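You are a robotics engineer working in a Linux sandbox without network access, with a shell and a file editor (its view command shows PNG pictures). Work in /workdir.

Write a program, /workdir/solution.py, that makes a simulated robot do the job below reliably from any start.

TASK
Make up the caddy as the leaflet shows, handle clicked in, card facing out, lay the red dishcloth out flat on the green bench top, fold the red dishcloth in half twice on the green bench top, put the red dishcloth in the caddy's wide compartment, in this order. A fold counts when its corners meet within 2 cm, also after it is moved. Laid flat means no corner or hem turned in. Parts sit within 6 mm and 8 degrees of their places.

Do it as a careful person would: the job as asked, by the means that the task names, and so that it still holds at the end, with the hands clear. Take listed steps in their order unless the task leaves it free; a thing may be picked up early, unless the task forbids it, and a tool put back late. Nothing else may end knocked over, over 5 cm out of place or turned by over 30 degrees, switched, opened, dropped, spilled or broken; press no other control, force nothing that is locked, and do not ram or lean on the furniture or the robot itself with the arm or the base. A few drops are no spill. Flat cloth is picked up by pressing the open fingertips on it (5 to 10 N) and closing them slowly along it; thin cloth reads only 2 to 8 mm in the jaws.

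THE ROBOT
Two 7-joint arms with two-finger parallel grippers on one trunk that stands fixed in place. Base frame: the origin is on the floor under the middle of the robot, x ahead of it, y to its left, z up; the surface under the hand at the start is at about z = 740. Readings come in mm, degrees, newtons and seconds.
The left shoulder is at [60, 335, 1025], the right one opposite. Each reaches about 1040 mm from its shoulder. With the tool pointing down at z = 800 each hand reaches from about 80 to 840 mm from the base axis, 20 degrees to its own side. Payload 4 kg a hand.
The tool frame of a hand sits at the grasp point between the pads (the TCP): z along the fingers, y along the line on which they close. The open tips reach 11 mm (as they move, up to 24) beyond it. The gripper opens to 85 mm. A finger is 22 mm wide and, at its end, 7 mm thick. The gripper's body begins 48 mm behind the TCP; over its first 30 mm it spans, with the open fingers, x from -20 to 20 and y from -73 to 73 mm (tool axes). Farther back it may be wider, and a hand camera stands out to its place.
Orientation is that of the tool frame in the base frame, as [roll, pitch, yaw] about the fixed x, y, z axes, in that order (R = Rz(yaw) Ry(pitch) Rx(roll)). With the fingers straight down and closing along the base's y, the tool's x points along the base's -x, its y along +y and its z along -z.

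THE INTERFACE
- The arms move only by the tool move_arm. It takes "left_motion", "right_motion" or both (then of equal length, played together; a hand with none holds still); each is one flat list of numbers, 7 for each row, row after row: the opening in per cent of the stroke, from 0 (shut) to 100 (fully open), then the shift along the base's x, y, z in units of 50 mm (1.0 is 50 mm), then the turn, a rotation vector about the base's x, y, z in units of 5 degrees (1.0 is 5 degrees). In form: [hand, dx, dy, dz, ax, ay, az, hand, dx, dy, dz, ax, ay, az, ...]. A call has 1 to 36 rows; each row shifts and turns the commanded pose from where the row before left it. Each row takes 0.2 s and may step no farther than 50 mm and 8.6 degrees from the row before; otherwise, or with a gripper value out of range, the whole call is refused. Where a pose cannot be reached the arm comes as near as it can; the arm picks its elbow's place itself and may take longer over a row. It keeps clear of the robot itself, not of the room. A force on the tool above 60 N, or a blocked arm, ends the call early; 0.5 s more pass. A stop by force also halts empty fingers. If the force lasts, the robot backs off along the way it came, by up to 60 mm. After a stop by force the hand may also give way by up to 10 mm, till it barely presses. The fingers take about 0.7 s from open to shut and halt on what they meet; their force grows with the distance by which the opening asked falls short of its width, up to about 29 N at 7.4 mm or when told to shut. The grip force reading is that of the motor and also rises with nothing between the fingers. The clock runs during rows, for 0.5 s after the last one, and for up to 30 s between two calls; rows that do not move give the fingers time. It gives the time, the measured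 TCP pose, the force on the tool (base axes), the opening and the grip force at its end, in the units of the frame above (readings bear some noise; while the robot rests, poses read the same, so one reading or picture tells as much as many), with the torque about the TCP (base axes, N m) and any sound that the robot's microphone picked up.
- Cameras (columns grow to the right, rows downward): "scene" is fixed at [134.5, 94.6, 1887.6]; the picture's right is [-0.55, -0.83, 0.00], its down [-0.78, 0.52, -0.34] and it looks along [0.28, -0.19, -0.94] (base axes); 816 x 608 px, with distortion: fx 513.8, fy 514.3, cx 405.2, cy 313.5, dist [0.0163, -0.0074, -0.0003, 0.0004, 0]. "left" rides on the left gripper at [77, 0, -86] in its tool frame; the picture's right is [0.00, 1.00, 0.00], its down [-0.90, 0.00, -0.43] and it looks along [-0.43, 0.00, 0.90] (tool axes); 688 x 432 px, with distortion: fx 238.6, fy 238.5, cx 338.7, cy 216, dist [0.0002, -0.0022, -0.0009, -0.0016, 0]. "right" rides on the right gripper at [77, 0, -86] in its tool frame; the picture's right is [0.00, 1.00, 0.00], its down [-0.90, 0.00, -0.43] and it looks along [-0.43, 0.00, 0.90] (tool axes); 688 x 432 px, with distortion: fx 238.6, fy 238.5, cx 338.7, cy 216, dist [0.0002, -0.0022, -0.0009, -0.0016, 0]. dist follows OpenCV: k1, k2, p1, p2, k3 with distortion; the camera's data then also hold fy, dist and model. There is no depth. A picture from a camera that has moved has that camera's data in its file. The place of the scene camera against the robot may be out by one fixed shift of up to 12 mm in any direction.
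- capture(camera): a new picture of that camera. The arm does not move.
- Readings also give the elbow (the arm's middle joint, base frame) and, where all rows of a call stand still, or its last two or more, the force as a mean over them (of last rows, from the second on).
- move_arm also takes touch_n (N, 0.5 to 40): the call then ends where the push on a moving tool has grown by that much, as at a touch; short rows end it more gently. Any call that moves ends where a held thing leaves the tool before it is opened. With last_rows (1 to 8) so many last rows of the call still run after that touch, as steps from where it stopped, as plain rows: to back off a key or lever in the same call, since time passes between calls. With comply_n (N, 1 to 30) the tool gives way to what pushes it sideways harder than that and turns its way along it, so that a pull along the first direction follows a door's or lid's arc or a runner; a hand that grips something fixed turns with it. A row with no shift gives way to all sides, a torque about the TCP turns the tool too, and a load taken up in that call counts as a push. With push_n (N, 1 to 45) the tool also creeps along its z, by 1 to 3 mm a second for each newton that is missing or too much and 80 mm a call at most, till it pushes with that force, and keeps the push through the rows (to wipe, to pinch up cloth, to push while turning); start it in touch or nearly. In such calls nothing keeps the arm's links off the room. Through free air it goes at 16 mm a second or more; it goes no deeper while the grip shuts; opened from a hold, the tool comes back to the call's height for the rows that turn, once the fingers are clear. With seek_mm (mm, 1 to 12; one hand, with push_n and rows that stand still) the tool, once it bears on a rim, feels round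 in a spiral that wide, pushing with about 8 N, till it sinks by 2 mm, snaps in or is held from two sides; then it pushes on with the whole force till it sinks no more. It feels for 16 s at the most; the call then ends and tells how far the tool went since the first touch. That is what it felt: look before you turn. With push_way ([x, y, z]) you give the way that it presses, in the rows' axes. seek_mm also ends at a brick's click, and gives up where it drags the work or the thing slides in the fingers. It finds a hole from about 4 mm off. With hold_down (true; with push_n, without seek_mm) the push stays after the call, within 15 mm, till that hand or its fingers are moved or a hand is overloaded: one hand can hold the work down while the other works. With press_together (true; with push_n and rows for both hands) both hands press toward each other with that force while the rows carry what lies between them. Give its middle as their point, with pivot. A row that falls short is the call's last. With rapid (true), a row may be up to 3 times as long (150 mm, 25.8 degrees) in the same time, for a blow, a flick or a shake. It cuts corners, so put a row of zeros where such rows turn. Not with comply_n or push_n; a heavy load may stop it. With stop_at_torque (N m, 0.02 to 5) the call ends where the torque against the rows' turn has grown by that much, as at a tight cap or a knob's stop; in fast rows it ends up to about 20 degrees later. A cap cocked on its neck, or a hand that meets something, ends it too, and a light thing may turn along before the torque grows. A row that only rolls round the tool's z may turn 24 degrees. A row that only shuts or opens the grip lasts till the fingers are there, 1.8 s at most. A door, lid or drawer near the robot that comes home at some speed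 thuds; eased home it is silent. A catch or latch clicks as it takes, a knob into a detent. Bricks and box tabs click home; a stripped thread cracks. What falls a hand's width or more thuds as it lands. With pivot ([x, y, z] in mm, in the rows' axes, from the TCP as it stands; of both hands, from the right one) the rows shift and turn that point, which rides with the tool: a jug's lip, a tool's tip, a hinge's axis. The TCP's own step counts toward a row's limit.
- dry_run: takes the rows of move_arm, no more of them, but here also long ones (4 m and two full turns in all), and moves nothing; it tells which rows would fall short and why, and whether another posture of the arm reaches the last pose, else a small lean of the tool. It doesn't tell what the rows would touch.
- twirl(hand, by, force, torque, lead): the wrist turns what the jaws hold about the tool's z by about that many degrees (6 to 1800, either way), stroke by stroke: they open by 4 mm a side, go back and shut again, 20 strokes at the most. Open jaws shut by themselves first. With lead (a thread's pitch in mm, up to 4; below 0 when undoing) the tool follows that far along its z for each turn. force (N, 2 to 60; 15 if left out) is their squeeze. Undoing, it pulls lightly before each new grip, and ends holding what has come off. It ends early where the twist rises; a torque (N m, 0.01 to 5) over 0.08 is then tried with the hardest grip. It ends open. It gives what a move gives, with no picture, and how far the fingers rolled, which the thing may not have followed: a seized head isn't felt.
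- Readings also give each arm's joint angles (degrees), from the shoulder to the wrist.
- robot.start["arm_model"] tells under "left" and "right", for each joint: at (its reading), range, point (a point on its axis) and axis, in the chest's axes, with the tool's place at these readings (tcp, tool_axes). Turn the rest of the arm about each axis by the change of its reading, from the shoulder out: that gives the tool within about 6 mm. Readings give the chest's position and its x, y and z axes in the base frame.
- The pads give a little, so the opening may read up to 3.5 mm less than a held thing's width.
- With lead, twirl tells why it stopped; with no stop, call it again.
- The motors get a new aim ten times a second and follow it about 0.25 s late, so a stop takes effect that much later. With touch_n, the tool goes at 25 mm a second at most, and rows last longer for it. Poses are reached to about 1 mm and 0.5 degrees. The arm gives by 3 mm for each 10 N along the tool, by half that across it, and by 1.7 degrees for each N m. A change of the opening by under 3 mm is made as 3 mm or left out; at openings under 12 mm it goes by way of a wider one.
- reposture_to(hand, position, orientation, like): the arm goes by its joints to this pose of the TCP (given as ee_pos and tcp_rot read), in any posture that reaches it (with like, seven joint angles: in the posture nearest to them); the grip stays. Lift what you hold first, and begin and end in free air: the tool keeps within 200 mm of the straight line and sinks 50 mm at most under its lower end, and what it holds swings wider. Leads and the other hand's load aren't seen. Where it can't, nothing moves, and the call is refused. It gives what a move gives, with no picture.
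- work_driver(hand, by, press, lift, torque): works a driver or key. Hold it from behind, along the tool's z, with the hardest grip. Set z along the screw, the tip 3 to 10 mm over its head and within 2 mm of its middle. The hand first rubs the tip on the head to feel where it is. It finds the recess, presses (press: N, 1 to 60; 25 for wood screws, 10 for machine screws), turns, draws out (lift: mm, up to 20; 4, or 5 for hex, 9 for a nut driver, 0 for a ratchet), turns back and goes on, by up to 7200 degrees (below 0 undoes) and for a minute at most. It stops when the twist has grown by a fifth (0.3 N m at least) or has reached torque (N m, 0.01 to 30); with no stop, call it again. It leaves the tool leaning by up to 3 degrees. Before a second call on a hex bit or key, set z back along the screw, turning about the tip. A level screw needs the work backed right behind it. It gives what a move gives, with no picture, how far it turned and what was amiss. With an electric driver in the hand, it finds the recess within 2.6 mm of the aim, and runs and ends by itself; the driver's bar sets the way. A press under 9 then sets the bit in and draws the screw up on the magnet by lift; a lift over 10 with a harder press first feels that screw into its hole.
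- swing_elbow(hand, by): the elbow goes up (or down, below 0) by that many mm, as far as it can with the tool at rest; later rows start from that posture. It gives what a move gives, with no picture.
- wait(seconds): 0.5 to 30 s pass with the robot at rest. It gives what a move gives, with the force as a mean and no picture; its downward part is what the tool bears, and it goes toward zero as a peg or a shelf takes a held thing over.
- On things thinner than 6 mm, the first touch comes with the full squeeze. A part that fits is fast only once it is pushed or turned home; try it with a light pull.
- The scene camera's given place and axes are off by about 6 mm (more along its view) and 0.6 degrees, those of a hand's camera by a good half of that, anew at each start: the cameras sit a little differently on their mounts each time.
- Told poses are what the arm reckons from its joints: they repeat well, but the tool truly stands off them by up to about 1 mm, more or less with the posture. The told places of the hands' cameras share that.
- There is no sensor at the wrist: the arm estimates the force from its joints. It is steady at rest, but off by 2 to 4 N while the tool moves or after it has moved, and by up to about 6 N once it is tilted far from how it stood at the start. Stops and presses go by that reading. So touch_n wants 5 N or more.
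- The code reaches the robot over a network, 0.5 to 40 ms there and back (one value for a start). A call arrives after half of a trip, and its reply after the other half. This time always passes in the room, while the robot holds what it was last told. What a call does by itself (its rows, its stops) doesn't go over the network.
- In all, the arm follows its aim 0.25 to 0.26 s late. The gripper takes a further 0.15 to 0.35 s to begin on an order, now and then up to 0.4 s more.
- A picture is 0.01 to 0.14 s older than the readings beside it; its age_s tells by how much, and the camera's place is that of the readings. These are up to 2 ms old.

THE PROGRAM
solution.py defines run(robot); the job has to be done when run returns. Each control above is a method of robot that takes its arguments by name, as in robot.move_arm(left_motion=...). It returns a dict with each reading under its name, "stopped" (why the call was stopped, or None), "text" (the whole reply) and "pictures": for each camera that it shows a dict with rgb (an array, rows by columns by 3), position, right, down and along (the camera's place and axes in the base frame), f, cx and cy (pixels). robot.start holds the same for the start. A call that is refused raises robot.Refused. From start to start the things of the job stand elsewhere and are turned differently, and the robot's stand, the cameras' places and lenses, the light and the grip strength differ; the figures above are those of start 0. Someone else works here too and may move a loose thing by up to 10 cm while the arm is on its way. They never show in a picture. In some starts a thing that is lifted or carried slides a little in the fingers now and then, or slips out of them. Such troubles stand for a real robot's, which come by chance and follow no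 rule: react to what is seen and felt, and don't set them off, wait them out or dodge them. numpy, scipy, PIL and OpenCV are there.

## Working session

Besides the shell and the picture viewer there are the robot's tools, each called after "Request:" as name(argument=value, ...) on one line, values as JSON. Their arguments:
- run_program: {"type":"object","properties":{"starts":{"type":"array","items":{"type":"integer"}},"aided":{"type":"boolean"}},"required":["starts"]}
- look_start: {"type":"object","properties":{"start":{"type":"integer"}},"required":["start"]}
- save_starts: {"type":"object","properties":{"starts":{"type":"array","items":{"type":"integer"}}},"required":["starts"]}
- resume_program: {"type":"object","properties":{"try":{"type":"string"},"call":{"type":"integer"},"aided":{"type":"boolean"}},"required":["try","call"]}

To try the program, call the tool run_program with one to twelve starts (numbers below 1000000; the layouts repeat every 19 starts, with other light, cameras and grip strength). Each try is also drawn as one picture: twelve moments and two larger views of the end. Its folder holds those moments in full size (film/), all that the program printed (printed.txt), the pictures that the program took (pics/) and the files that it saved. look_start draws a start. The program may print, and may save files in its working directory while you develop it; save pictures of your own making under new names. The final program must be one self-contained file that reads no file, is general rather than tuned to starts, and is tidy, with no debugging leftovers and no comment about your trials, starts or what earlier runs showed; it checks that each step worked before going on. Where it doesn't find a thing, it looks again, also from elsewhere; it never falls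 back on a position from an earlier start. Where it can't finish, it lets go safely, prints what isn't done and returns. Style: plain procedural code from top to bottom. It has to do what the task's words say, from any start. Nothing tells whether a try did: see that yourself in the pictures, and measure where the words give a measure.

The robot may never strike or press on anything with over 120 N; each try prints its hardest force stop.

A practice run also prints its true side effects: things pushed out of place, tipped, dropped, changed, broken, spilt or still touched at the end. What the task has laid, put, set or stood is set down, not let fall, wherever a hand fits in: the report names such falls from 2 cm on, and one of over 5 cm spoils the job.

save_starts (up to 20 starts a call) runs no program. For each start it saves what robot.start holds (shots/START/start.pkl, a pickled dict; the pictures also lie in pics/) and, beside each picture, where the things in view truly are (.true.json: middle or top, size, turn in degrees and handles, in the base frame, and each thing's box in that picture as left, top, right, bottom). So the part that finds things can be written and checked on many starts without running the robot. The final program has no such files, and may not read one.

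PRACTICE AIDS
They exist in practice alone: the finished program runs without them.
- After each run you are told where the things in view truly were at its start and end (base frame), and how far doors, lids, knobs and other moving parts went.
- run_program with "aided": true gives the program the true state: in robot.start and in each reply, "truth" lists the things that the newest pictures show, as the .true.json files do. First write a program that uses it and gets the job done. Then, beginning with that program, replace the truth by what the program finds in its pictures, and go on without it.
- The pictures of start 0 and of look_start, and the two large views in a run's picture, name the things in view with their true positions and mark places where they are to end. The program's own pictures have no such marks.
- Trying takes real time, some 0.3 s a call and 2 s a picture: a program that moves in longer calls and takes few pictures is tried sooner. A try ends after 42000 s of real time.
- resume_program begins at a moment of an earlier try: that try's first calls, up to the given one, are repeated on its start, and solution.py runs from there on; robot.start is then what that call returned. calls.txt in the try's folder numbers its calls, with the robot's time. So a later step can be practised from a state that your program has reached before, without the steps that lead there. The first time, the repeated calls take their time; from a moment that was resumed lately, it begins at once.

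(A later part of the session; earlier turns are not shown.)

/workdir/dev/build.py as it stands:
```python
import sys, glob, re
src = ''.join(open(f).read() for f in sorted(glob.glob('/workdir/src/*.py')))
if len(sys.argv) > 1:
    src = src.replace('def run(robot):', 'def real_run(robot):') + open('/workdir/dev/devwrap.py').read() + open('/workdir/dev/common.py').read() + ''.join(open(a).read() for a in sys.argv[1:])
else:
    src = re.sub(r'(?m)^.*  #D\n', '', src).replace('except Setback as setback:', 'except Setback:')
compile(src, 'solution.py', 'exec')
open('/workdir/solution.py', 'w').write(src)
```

```bash
cd /workdir; cat dev/var.py; echo ------; cat dev/e32.py; echo ------; cat dev/st.py | cut -c1-300; wc -l src/*.py
```

```text
VARIANT = "variant_c(cloth)"
------
def report(tag, hand="right"):
    c = OC(); print(tag, "w", width("left"), width("right"), "z %.1f %.1f" % (here("left")[2], here("right")[2]), "y", c[:, 1], "x", c[:, 0], "hang", here(hand)[2] - c[:, 2])
def finish(plan, path):
    move_both({h: [shifted(here(h), dz=22)] for h in HANDS}, speed=60); report("lifted")
    state["holds"].update({h: 0.5 for h in HANDS})
    carry(plan[1], path); release(HANDS)
    state["cloth"] = np.array([state["front"] + path[-1][0] - 60, path[-1][1]])
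    c = OC(); print("SPREAD %.0f" % max(np.linalg.norm(a - b) for a in c for b in c))
    try: check_folded(view_cloth(z=1000), SIDE / 2, 12)
    except Setback: pass
def variant_c(cloth, inset=60, second=34, press=4):
    path = drawing_in(102, 25, max(180, 440 - state["front"]))
    right, left = fold_line(cloth, -LEFTWARD)
    plan = plan_across(right, left, (27, 14), path); spots = plan[0]
    far, near = sorted(HANDS, key=lambda h: -spots[h][0])
    along = unit(left - right)
    p = touch_pose(far, left - inset * along, spots[far][3])
    set_opening(far, 72); report("before")
    move_both(approach({far: p}))
    move(far, shifted(p, dz=4 - 30 / 4.5), speed=25, touch_n=10)
    play({far: [row(far, here(far), here(far))] * 3}, push_n=6)
    slide_fingers([far], 0, None, push_n=6); report("pre-pinch"); take(far)
    set_opening(far, 24)
    move(far, shifted(here(far), dz=4), shifted(here(far), dz=8), speed=10)
    move(far, shifted(here(far), dz=60), speed=100); report("let go"); take(far)
    for h in HANDS: set_opening(h, second)
    paths = approach(spots); paths[far] = [here(far), shifted(here(far), 40 * along, 30), paths[far][2], paths[far][3]]
    move_both(paths); take(near)
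    move_both({h: [shifted(p, dz=5)] for h, p in spots.items()}, speed=25, touch_n=10); report("astride")
    if press:
        play({h: [row(h, here(h), here(h))] * 3 for h in spots}, push_n=press)
        slide_fingers(list(spots), 0, None, push_n=press)
    else:
        slide_fingers(list(spots), 0)
    report("closed"); take(near)
    finish(plan, path)
def dev_main(robot):
    restore(robot)
    cloth = view_cloth(z=1000)
    exec(VARIANT, globals(), {"cloth": cloth})
------

def restore(robot):
    dev_init(robot); state.update({'front': np.int64(227), 'middle': np.array([407. , -84.2]), 'tray edge': np.float64(156.39902838692166), 'caddy': np.array([ 393.9, -459.9,   -0.5]), 'mount': {'left': np.array([-2. ,  2.8, -3.8, -0.2, -0.1,  0. ]), 'right': np.array([-1.1,  3.4,  3.6, -0.1, -0.2, 
def OC(): return np.array(T("red dishcloth")["own_corners"])
   64 src/a_head.py
  257 src/b_motion.py
   54 src/c_camera.py
  208 src/d_see_parts.py
  250 src/e_assembly.py
  262 src/f_see_cloth.py
  457 src/g_cloth.py
 1552 total
```

```bash
cd /workdir; cat src/g_cloth.py
```

```text
# ---------------------------------------------------------------- handling the cloth

def view_cloth(hand="left", z=1045.0):
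    """The cloth as a hand sees it from above; looks again where it is not wholly in the picture."""
    set_opening(hand, 85)
    rest(other(hand))
    for rise in (0, 20, 70, 70):
        cloth = see_cloth(look(hand, [*state["cloth"], BENCH_Z], z + rise, 180), state["cloth"])
        SHOW(cloth)  #D
        state["cloth"] = state["middle"] if cloth is None else (cloth["outline"].min(0) + cloth["outline"].max(0)) / 2
        if cloth is not None and (cloth["whole"] or rise == 70):
            return cloth
    raise Trouble("the dishcloth is not to be seen")


def slide_fingers(hands, opening, drift=None, **options):
    """Opens or shuts the fingers slowly; the hands drift by a level step or sway in their places."""
    count = max(1, int(abs(state["opening"][hands[0]] - opening) / 4))
    plan = {}
    for hand in hands:
        sway = 0.75 * tool_axes(here(hand))[:2, 1]
        steps = [sway * (-1) ** i * (1 + (i > 0)) if drift is None else np.asarray(drift) / count for i in range(count)]
        plan[hand] = [row(hand, here(hand), shifted(here(hand), step), w)
                      for step, w in zip(steps, np.linspace(state["opening"][hand], opening, count + 1)[1:])]
        plan[hand] += [row(hand, here(hand), here(hand), opening)] * 2
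        set_opening(hand, opening)
        state["holds"].pop(hand, None)
    play(plan, **options)


def touch_pose(hand, place, yaw, lean=(0.0, 0.0)):
    """The pose that sets both fingertips on a place; far off or close by, the tool leans across its closing line."""
    p = pose(place, BENCH_Z + TIP, yaw, lean)
    way = heading(yaw) * np.sign(heading(yaw) @ (p[:2] - SHOULDER[hand][:2]))
    for _ in range(22):
        p[4:] += way * (1 if stretch_of(hand, p) > 705 else -1 if cramped(hand, p) else 0)
    return shifted(p, -18 * tool_axes(p)[:2, 2])


def approach(spots):
    """Paths that bring hands to just over their poses, from their own sides, and an idle hand out of the way."""
    paths = {}
    for hand in HANDS:
        up = within_reach(hand, at_height(here(hand), max(here(hand)[2], 930)))
        if hand in spots:
            p = spots[hand]
            aside = shifted(at_height(p, 950), 110 * SIDE_OF[hand] * LEFTWARD)
            paths[hand] = [up, within_reach(hand, aside), within_reach(hand, at_height(p, 870)), shifted(p, dz=24)]
        elif hand not in state["holds"]:
            paths[hand] = [up] + [rest_pose(hand)] * 3
    return paths


def pinch(spots, opening=42.0, press=7.0, drift=None):
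    """Presses the open fingertips on the cloth, closes them along it and lifts a little; a hand that misses tries again."""
    for hand in spots:
        set_opening(hand, opening)
    if any(cramped(h, p) for h, p in spots.items()) or not can_follow(approach(spots)):
        raise Setback("the arms do not reach that part of the dishcloth")
    move_both(approach(spots))
    for extra in (0, 1, 2):
        wide = opening + 6 * extra
        if extra:
            grip(list(spots), wide)
        move_both({h: [shifted(p, dz=4 - (wide - 42) / 4.5)] for h, p in spots.items()}, speed=25, touch_n=10)
        play({h: [row(h, here(h), here(h))] * 3 for h in spots}, push_n=press + extra)
        slide_fingers(list(spots), 0, drift, push_n=press + extra)
        print("pinch", [(h, here(h), width(h)) for h in spots]); TC()  #D
        move_both({h: [shifted(here(h), dz=22)] for h in spots}, speed=60)
        print("   lifted", [width(h) for h in spots])  #D
        state["holds"].update({h: 0.5 for h in spots if width(h) > 1.6})
        spots = {h: p for h, p in spots.items() if h not in state["holds"]}
        if not spots:
            return
    raise Slipped("the fingers get no hold of the dishcloth")


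def release(hands, opening=32.0):
    """Opens the fingers just over the bench so that the pinched lip falls forward, and draws them out from under it."""
    opening_paths, leaving_paths = {}, {}
    for hand in hands:
        set_opening(hand, opening)
        state["holds"].pop(hand, None)
        slope = max(0, -tool_axes(here(hand))[0, 2])
        opening_paths[hand] = [shifted(here(hand), d * AHEAD, d - 2 + 2 * d * slope) for d in (2, 4, 6)]
        clear = shifted(opening_paths[hand][-1], (5 + 45 * slope) * AHEAD, 50 * (1 - slope))
        leaving_paths[hand] = [within_reach(hand, clear), within_reach(hand, pose(clear, 930, clear[3], clear[4:] * [0, 1]))]
    move_both(opening_paths, speed=18)
    move_both(leaving_paths, speed=150)


def spread(way):
    """Undoes both pinches on the bench: the rear fingers hold the cloth while the front ones draw the ridge flat."""
    play({h: [row(h, here(h), here(h))] * 7 for h in HANDS}, push_n=8)
    slide_fingers(HANDS, 50, 25 * way, push_n=9)
    move_both({h: [shifted(here(h), 18 * way)] for h in HANDS}, speed=30, push_n=6)
    move_both({h: [shifted(here(h), dz=100)] for h in HANDS}, speed=150)


def put_cloth_down():
    """Lowers whatever the hands still hold of the cloth onto the free part of the bench, and lets go."""
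    holding = [hand for hand in HANDS if hand in state["holds"]]
    state["holds"].clear()
    for hand in HANDS:
        if hand not in holding:
            set_opening(hand, 60)
            withdraw(hand)
    if holding:
        middle = np.mean([here(hand)[:2] for hand in holding], 0)
        shift = state["middle"] + [50, 0] - middle
        over = {h: at_height(shifted(here(h), shift), max(here(h)[2], 900)) for h in holding}
        with suppress(Setback):
            move_both({h: [within_reach(h, p), within_reach(h, at_height(p, 790))] for h, p in over.items()})
            release(holding, 50)
        state["cloth"] = state["middle"]
    for hand in holding:
        set_opening(hand, 60)
        withdraw(hand)


# ---------------------------------------------------------------- carrying the cloth in both hands

def toe_in(span, yaws):
    """How far the fingers of two hands lean together when close; most where a camera lies between them."""
    return 0 if span >= 180 else 5 if span >= 150 or yaws["left"] - yaws["right"] > 90 else max(11, (148 - span) / 3.5)


def abreast(middle, span, z, yaws, lean=0.0, line=LEFTWARD):
    """Poses of both hands a span apart along a line, with their fingers leaning ahead."""
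    return {hand: within_reach(hand, pose(middle + side * span / 2 * line, z, yaws[hand],
                                          lean * AHEAD - side * toe_in(span, yaws) * line))
            for hand, side in SIDE_OF.items()}


def as_paths(stations):
    return {hand: [station[hand] for station in stations] for hand in HANDS}


def hand_span():
    return np.linalg.norm((here("left") - here("right"))[:2])


def lane():
    """How far to the left the cloth is laid down."""
    return np.clip(0, state["middle"][1] - 70, state["middle"][1] + 70)


def lifting(holds, yaws, top):
    """The stations on which two hands lift the cloth and turn to stand abreast over the middle of the lane."""
    middle, line = (holds["left"] + holds["right"])[:2] / 2, (holds["left"] - holds["right"])[:2]
    return [abreast(middle + share * ([state["middle"][0], lane()] - middle), np.linalg.norm(line), 860 + share * (top - 860),
                    {hand: holds[hand][3] + share * (yaws[hand] - holds[hand][3]) for hand in HANDS},
                    line=heading(angle_of(line) + share * wrap(90 - angle_of(line))))
            for share in np.linspace(0, 1, 4)]


def laying(path, span, yaws):
    """The stations along a path, each of whose points is a way behind the front edge, y, a height and a lean."""
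    return [abreast(np.array([state["front"] + x, y]), span, z, yaws, lean) for x, y, z, lean in path]


def drawing_in(length, y, end):
    """The path on which doubled cloth is drawn in over the bench's front edge, so that no hem lands on its tip.

    The fingers point back along the cloth, since a bend at their tips would shift the layers against each other.
    """
    return [(-32, y, 795 + length, 0), (-30, y, 722 + length, -8), (32, y, 688 + length, -36), (145, y, 779, -45), (end, y, 772, -45)]


def spreading_out(way, top, end=272):
    """The path on which cloth is laid down by its hem; going ahead, it is drawn in over the bench's front edge."""
    if way[0] > 0:
        path = (-32, top, 0), (-32, 955, 0), (70, 872, 5), (200, 810, 15), (end - 10, 803, 20), (end, 790, 20), (end, 767, 0)
    else:
        path = (355, 1008, 0), (295, 975, 0), (98, 805, -20), (88, 790, -20), (88, 767, 0)
    return [(x, lane(), z, lean) for x, z, lean in path]


def plan_carry(places, turns, path, lean=0.0):
    """The poses at which to pinch two places and the yaws at which to lay them down along a path, if the arms can."""
    line = places["left"] - places["right"]
    span = np.linalg.norm(line)
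    for left_yaw, right_yaw in ((270, 90), (270, 270), (90, 90), (90, 270))[:3 + (span > 225)]:
        yaws, spots = {"left": left_yaw, "right": right_yaw}, {}
        for hand, side in SIDE_OF.items():
            wanted, easy = yaws[hand] + turns[hand], easy_yaw(hand, places[hand])
            yaw = np.clip(wanted, easy - 158, easy + 158)
            toe = side * toe_in(span, yaws) * unit(line)
            p = touch_pose(hand, places[hand], yaw, lean * left_of(-unit(line)) - toe)
            if abs(yaw - wanted) < 15 and not cramped(hand, p):
                spots[hand] = p
        if len(spots) == 2:
            coming, going = approach(spots), as_paths(lifting(spots, yaws, path[0][2]) + laying(path, span, yaws))
            if can_follow({hand: coming[hand] + going[hand] for hand in HANDS}):
                return spots, yaws
    return None


def plan_across(right, left, insets, path, lean=0.0):
    """The plan for carrying the cloth by a line across it, pinched so far in from the line's ends."""
    along = unit(left - right)
    places = {"right": right + insets[0] * along, "left": left - insets[1] * along}
    return plan_carry(places, dict.fromkeys(HANDS, wrap(angle_of(along) - 90)), path, lean)


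def carry(yaws, path, longest=0.0):
    """Lets the cloth hang from both hands, draws it taut up to a longest span, and lays it down along a path."""
    top = path[0][2]
    move_both(as_paths(lifting({hand: here(hand) for hand in HANDS}, yaws, top)), speed=180)
    span = longest or hand_span() - 2
    if longest > hand_span() + 12:
        taut = abreast(np.array([state["middle"][0], lane()]), longest, top, yaws)
        if move_both(as_paths([taut]), speed=25, touch_n=7)["stopped"]:
            span = hand_span() - 8
        print("stretch", longest, hand_span(), force("left"), force("right"))  #D
    stations = laying(path, span, yaws)
    move_both(as_paths(stations[:1]), speed=180)
    print("hangs", [(here(h), width(h)) for h in HANDS]); TC()  #D
    move_both(as_paths(stations[1:]), speed=140)
    print("laid", [(here(h), width(h)) for h in HANDS]); TC()  #D


# ---------------------------------------------------------------- laying the cloth out

def lay_by_hem(cloth, last_way):
    """Takes the best hem, other than the one held last, near both its ends and lays the cloth out; gives the way."""
    choices = [(hem["worth"] + 25 * way[0] - 10 * (hem["into"] @ way) + 60 * min(0, hem["into"] @ last_way), hem, way)
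               for hem in hems_of(cloth) for way in (AHEAD, -AHEAD) if hem["into"] @ way < 0.45]
    for worth, hem, way in sorted(choices, key=lambda choice: -choice[0]):
        print("hem", [(p["place"], p["corner"]) for p in hem["pinches"]], "len %d worth %d" % (hem["length"], worth), way)  #D
        pinches = dict(zip(HANDS, hem["pinches"][::-int(way[0])]))
        path = spreading_out(way, 1020 if hem["length"] > SIDE - 45 else 1080)
        plan = plan_carry({hand: pinches[hand]["place"] for hand in HANDS},
                          {hand: wrap(angle_of(pinches[hand]["into"]) - angle_of(-way)) for hand in HANDS}, path)
        if plan:
            pinch(plan[0])
            carry(plan[1], path, hem["length"] + 2)
            spread(way)
            return way
    return None


def trail(cloth, place, along, opening):
    """Lets the cloth hang by a place and draws it to one side, so that its lowest corner trails; gives the hand."""
    hand = "left" if place[1] > 0 else "right"
    way = SIDE_OF[hand] * LEFTWARD
    turn = angle_of(-way) - angle_of(tip_of(cloth, place - cloth["middle"])["inward"])
    start, end = state["middle"] - 160 * way, state["middle"] + 215 * way
    yaw, last = min(((y, y + turn + k) for y in angle_of(along) + 90 + np.arange(-540, 541, 180) for k in (-360, 0, 360)),
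                    key=lambda yaws: abs(yaws[1] - yaws[0]) + abs(yaws[1] - 180 - 90 * SIDE_OF[hand]) / 2 + 100 * sum(
                        twist_of(hand, pose(xy, 0, y)) for xy, y in ((place, yaws[0]), (start, yaws[1]), (end, yaws[1]))))
    print("trail", hand, place, yaw, last)  #D
    pinch({hand: touch_pose(hand, place, yaw)}, opening)
    travel(hand, shifted(here(hand), dz=200), pose(start, 1165, last))
    TC()  #D
    travel(hand, pose(state["middle"] + 80 * way, 960, last), pose(end, 860, last), speed=180)
    return hand


def open_out(cloth, place, along, opening=42.0):
    """Trails the cloth from one hand, takes it near its tail with the other, and lays it down stretched between them.

    Where the tail is too short for that, the cloth is left lying with its tail drawn out.
    """
    hand = trail(cloth, place, along, opening)
    free, way = other(hand), SIDE_OF[hand] * LEFTWARD
    set_opening(free, 85)
    tail = state["middle"] - 60 * way
    cloth = see_cloth(look(free, [*tail, BENCH_Z], 970, 180), tail)
    SHOW(cloth)  #D
    if cloth is None:
        raise Slipped("the dishcloth is not where it was drawn to")
    held = here(hand)[:3] + TIP * tool_axes(here(hand))[:, 2]
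    beside = [c for c in cloth["corners"] if 235 < np.linalg.norm(held - [*c["tip"], BENCH_Z]) < SIDE and free_hem(cloth, c)[0] > 60]
    if beside:
        place, along = place_by_corner(cloth, beside[0])
    else:
        place, along = place_by_tail(cloth, tip_of(cloth, -way)["tip"])
    if np.linalg.norm(place - held[:2]) < 170:
        print("no trail")  #D
        travel(hand, at_height(shifted(here(hand), -20 * way), 790))
        return release([hand], 50)
    print("second", len(beside), place, along, np.linalg.norm(held - [*place, BENCH_Z]))  #D
    pinch({free: touch_pose(free, place, nearest_yaw(free, place, angle_of(along) + 90, near=180 + 90 * SIDE_OF[free]))})
    turn = wrap(90 - angle_of(here("left") - here("right")))
    yaws = {h: np.clip(here(h)[3] + turn, 180 - 55 * side - 150, 180 - 55 * side + 150) for h, side in SIDE_OF.items()}
    carry(yaws, spreading_out(AHEAD, 1100, 295), min(np.linalg.norm(held - [*place, BENCH_Z]) + 10, 320))
    release(HANDS, 50)


def turn_over(cloth):
    """Lays the cloth on its other face, with a deep flap on top that falls open when it is next lifted."""
    middle, way, size = rectangle_of(cloth, AHEAD)
    line = middle - (size[0] / 2 - 95) * way
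    ticks = section(cloth, line, left_of(way))[0]
    path = drawing_in(170, lane(), 260)
    plan = plan_across(line + ticks[0] * left_of(way), line + ticks[-1] * left_of(way), (16, 16), path)
    if plan:
        print("turn over")  #D
        pinch(plan[0])
        carry(plan[1], path)
        release(HANDS)


def lay_out_flat():
    """Works on the cloth until it is seen to lie flat; gives that view. A narrow pinch takes one layer of several."""
    way, best, stale = np.zeros(2), 0.0, 0
    for _ in range(ROUNDS):
        cloth = view_cloth()
        if lies_flat(cloth):
            return cloth
        share = cloth["area"] / SIDE ** 2
        best, stale = (share, 0) if share > best + 0.03 else (best, stale + 1)
        try:
            if is_pack(cloth) and stale % 3 < 2:
                print("unfold")  #D
                way = AHEAD
                open_out(cloth, *place_on_top(cloth), opening=34)
            elif stale > 3 and share > 0.85:
                way, best = AHEAD, 0.0
                turn_over(cloth)
            else:
                stuck = stale > 2 and share <= 0.85
                way = None if stuck else lay_by_hem(cloth, way)
                if way is None:
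                    way, best = AHEAD, 0.0 if stuck else best
                    corners = cloth["corners"] + [tip_of(cloth)]
                    open_out(cloth, *place_by_corner(cloth, corners[stale % len(corners)]))
            state["cloth"] = np.array([state["middle"][0] + 10, lane()])
        except Setback as setback:
            print("SETBACK", setback)  #D
            way = np.zeros(2)
            put_cloth_down()
    raise Trouble("the dishcloth does not come to lie flat")


# ---------------------------------------------------------------- folding and stowing

def check_folded(cloth, breadth, leeway):
    """Makes sure that the cloth is a rectangle of half its length and this breadth, with no layer jutting out."""
    size = rectangle_of(cloth, AHEAD)[2]
    print("FOLDED", size, "%.2f" % (cloth["area"] / (SIDE / 2 * breadth)), "jut %.1f" % jut_of(cloth)); TC()  #D
    if max(jut_of(cloth), size[0] - SIDE / 2 - 3, size[1] - breadth - 7) > leeway or cloth["area"] < 0.43 * SIDE * breadth:
        raise Setback("the dishcloth's corners do not meet")
    return cloth


def fold(plan, path, **pinching):
    """Picks the cloth up by its middle line and lays it down doubled, with the fold ahead; gives the view of it."""
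    if not plan:
        raise Setback("the arms do not reach the dishcloth's middle line")
    pinch(plan[0], **pinching)
    take("right")  #D
    carry(plan[1], path)
    release(HANDS)
    state["cloth"] = np.array([state["front"] + path[-1][0] - 60, path[-1][1]])
    return view_cloth(z=1000)


def fold_first(cloth):
    path = drawing_in(117, lane(), max(195, 480 - state["front"]))
    plan = plan_across(*fold_line(cloth, AHEAD), (16, 16), path)
    return check_folded(fold(plan, path), SIDE, 18)


def fold_second(cloth, leeway):
    """Pinches wide, so that the lower layer comes up between the pads as well."""
    path = drawing_in(102, 25, max(180, 440 - state["front"]))
    plan = plan_across(*fold_line(cloth, -LEFTWARD), (27, 14), path)
    return check_folded(fold(plan, path, opening=72, press=6), SIDE / 2, leeway)


def stow(cloth):
    """Draws the caddy up to the folded cloth, takes the cloth by its fold and draws it in over the caddy's rim.

    The near fingers stay on the flat of the cloth while the far ones push all its layers up against them.
    """
    rest("left")
    bring_caddy(np.array([state["front"] + 165, cloth["outline"][:, 1].min() - 200, -180]), BY_POCKET, state["caddy"][:2])
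    cloth = check_folded(view_cloth(z=1000), SIDE / 2, 22)
    middle, way, _ = rectangle_of(cloth, AHEAD)
    lip = middle + (section(cloth, middle, way)[0][-1] - 20) * way
    ticks = section(cloth, lip - 20 * way, left_of(way))[0]
    x, y = on(state["caddy"], (155, 0)) - [state["front"], 0]
    path = [(x - 35, lane(), 925, 0), (x - 35, y, 925, 0), (x - 35, y, 868, 0), (x + 15, y, 832, 0), (x + 65, y, 787, 0), (x + 132, y, 778, 0)]
    plan = plan_across(lip + ticks[0] * left_of(way), lip + ticks[-1] * left_of(way), (20, 20), path, -5)
    if not plan:
        raise Setback("the arms do not reach the dishcloth's fold")
    pinch(plan[0], opening=72, press=6, drift=-35 * way)
    carry(plan[1], path)
    release(HANDS)
    state["cloth"] = on(state["caddy"], (60, 0))
    cloth = check_folded(view_cloth("right", 980), SIDE / 2, 18)
    if np.abs(cloth["outline"] - on(state["caddy"], (50, 0))).max() > 112:
        raise Setback("the dishcloth does not lie within the wide compartment")


def clear_caddy():
    """Takes the cloth out of the caddy, if it lies there, and stands the caddy aside."""
    cloth = view_cloth("right")
    middle = on(state["caddy"], (60, 0))
    places = np.argwhere(cv2.erode(cloth["mask"], disc(25)))[:, ::-1] + cloth["origin"]
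    distances = np.linalg.norm(places - middle, axis=1)
    if np.any(distances < 55):
        pinch({"right": shifted(touch_pose("right", places[distances.argmin()], 180), dz=10)}, 36)
        travel("right", at_height(here("right"), 1170))
        put_cloth_down()
    park_caddy()


def fold_and_stow_cloth():
    """Lays the cloth out, folds it twice and stows it; where a step goes wrong, begins anew with laying it out."""
    stowing = False
    for attempt in range(ATTEMPTS):
        try:
            if stowing:
                clear_caddy()
            stowing = False
            state["step"] = 1
            cloth = lay_out_flat()
            print("FLAT"); TC()  #D
            state["step"] = 2
            cloth = fold_second(fold_first(cloth), 12.5 + 1.5 * attempt)
            state["step"], stowing = 3, True
            return stow(cloth)
        except Setback as setback:
            print("SETBACK", setback)  #D
            put_cloth_down()
    raise Trouble("the dishcloth does not stay folded")


# ---------------------------------------------------------------- the job

def let_go_safely():
    """Sets down whatever is held and takes the hands clear, as far as the arms allow."""
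    try:
        if state["step"] == 0 and "left" in state["holds"]:
            set_back(*state["taken"])
        put_cloth_down()
    except (Trouble, state["robot"].Refused):
        grip(HANDS, 85)


def run(robot):
    state.clear()
    state.update(robot=robot, step=0, holds={}, mount={hand: np.zeros(6) for hand in HANDS},
                 opening={hand: 85.0 for hand in HANDS})
    note(robot.start)
    try:
        make_up_caddy()
        fold_and_stow_cloth()
        print("Done: the caddy is made up and the folded dishcloth lies in its wide compartment.")
    except (Trouble, robot.Refused) as trouble:
        let_go_safely()
        print(f"Stopped, as {trouble}. Not done: {'; '.join(STEPS[state['step']:])}.")
```

```bash
cd /workdir; python dev/build.py dev/st.py dev/e32.py dev/var.py; tail -5 solution.py
```

```text
def dev_main(robot):
    restore(robot)
    cloth = view_cloth(z=1000)
    exec(VARIANT, globals(), {"cloth": cloth})
VARIANT = "variant_c(cloth)"
```

Request:
resume_program(try="044_start58", call=251, aided=true)

```text
start 58: the program ran to its end; ended at 506 s after 26 calls; force stops 0; side effects: none; picture: runs/045_start58/film.png
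truly, at the start (base frame, mm): teal caddy middle [415.0, -329.0, 760.0], turned -100.0 degrees; white caddy insert middle [430.0, 270.0, 771.0], turned 0.0 degrees; dish gel bottle middle [329.0, 342.0, 810.0], turned -90.0 degrees; scouring powder tub middle [330.0, 270.0, 796.0], turned -90.0 degrees; pot brush middle [330.0, 198.0, 790.0], turned -90.0 degrees; combo price card middle [262.0, 320.0, 773.0], turned -90.0 degrees; green scouring pad middle [262.0, 208.0, 771.0], turned -90.0 degrees; teal caddy handle middle [495.0, 271.0, 811.0], turned 0.0 degrees; red dishcloth middle [467.0, 36.0, 757.0], its own corners [[432.0, 108.0, 742.0], [371.0, -2.0, 750.0], [437.0, -30.0, 765.0], [591.0, 84.0, 741.0]], 32% lying open; green bench top top [620.0, -35.0, 740.0], turned 90.0 degrees; caddy's wide compartment top [395.0, -377.0, 744.0], turned -100.0 degrees; caddy parts tray middle [380.0, 270.0, 755.0], turned -90.0 degrees; caddy leaflet middle [739.0, -46.0, 873.0], turned -105.0 degrees
truly, at the end (base frame, mm): teal caddy middle [392.0, -448.0, 760.0], turned 0.0 degrees; white caddy insert middle [284.0, -460.0, 769.0], turned 0.0 degrees; dish gel bottle middle [277.0, -525.0, 808.0], turned 0.0 degrees; scouring powder tub middle [277.0, -461.0, 794.0], turned 0.0 degrees; pot brush middle [277.0, -395.0, 788.0], turned -1.0 degrees; combo price card middle [443.0, -569.0, 779.0], turned 0.0 degrees; green scouring pad middle [443.0, -340.0, 777.0], turned -1.0 degrees; teal caddy handle middle [334.0, -459.0, 809.0], turned 0.0 degrees; red dishcloth middle [379.0, 14.0, 743.0], its own corners [[310.0, -59.0, 750.0], [313.0, -54.0, 741.0], [310.0, -54.0, 743.0], [310.0, -56.0, 747.0]], 27% lying open; green bench top top [620.0, -35.0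, 740.0], turned 90.0 degrees; caddy's wide compartment top [442.0, -460.0, 744.0], turned 0.0 degrees; caddy parts tray middle [379.0, 270.0, 755.0], turned -90.0 degrees; caddy leaflet middle [740.0, -46.0, 873.0], turned -105.0 degrees
```

```bash
cd /workdir; ls runs/045_start58; cat runs/045_start58/log.txt | cut -c1-260
```

```text
calls.txt
film
film.png
log.txt
p002.png
p008.png
p011.png
p013.png
p017.png
p026.png
pics
printed.txt
rec.pkl
solution.py
[2 460.9]    see: area 0.53 whole ['0:3/f3', '0:145/f2', '2:142/f6', '2:1/f6'] open 0.52
[3 460.9] before w 85.1 31.5 z 999.4 1000.4 y [ 137. -158. -164.  131.] x [336. 336. 337. 335.] hang [253.4 257.4 259.4 257.4]
[7 471.9] pre-pinch w 4.0 31.5 z 766.1 999.4 y [ 108. -133. -140.  103.] x [344. 341. 343. 342.] hang [251.4 256.4 258.4 256.4]
[10 474.4] let go w 23.9 31.5 z 829.6 999.3 y [ 118. -139. -146.  113.] x [340. 339. 340. 338.] hang [251.3 256.3 258.3 256.3]
[14 480.5] astride w 34.0 34.8 z 768.1 768.6 y [ 118. -139. -146.  113.] x [340. 339. 340. 338.] hang [20.6 25.6 27.6 25.6]
[16 484.3] closed w 4.4 5.1 z 767.5 767.9 y [ 108. -126. -131.  103.] x [340. 338. 339. 338.] hang [20.9 24.9 26.9 24.9]
[18 485.2] lifted w 4.0 4.8 z 786.3 788.5 y [ 105. -120. -126.  100.] x [337. 333. 334. 336.] hang [41.5 45.5 47.5 45.5]
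[20 490.6] hangs [(array([195.5,  79. , 896.8, 269.9,  -0. , -11.7]), 4.0), (array([194.5, -28.3, 896.6, 269.9,  -0.1,  11.7]), 4.8)]
[20 490.6]       cloth 196,-55,18 222,-49,19 214,-50,12 199,-53,14 d [26, 10, 15, 5, 19, 23] open 0.08
[21 494.3] laid [(array([440.4,  77.7, 772. , 270.5, -44.9, -12.3]), 4.0), (array([440.1, -29.6, 772. , 270.1, -45. ,  11.7]), 4.0)]
[21 494.3]       cloth 306,-58,9 310,-53,1 307,-53,3 307,-56,7 d [10, 3, 5, 3, 7, 7] open 0.24
[23 497.9] SPREAD 11
[26 505.6]    see: area 0.28 whole ['1:203/f4', '2:145/f6', '1:146/f5', '0:3/f3'] open 0.27
[26 505.6] juts [np.float64(4.166666666666664), np.float64(3.1666666666666643)]
[26 505.6] FOLDED [155. 157.] 1.11 jut 5.2
[26 505.6]       cloth 310,-59,10 313,-54,1 310,-54,3 310,-56,7 d [10, 3, 4, 4, 8, 7] open 0.27
[26 505.6] juts [np.float64(4.166666666666664), np.float64(3.1666666666666643)]
```

```bash
cd /workdir; cat dev/pm.py; python dev/pm.py 3 0.9 045_58:2,8,11,13,17,26
```

```text
"""pm.py cols scale run:n[:crop] ..."""
import sys; sys.path.insert(0,'/workdir')
from dev.viz import *
ims=[]
for a in sys.argv[3:]:
    run,ns=a.split(':')[:2]; run='runs/'+run.replace('_','_start')
    for n in ns.split(','):
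        im=cv2.imread('%s/p%03d.png'%(run,int(n)))
        if len(a.split(':'))>2: x0,y0,x1,y1=map(int,a.split(':')[2].split(',')); im=np.ascontiguousarray(im[y0:y1,x0:x1])
        ims.append(label(im,a.split(':')[0]+' '+n))
sheet(ims,int(sys.argv[1]),s=float(sys.argv[2]))
```

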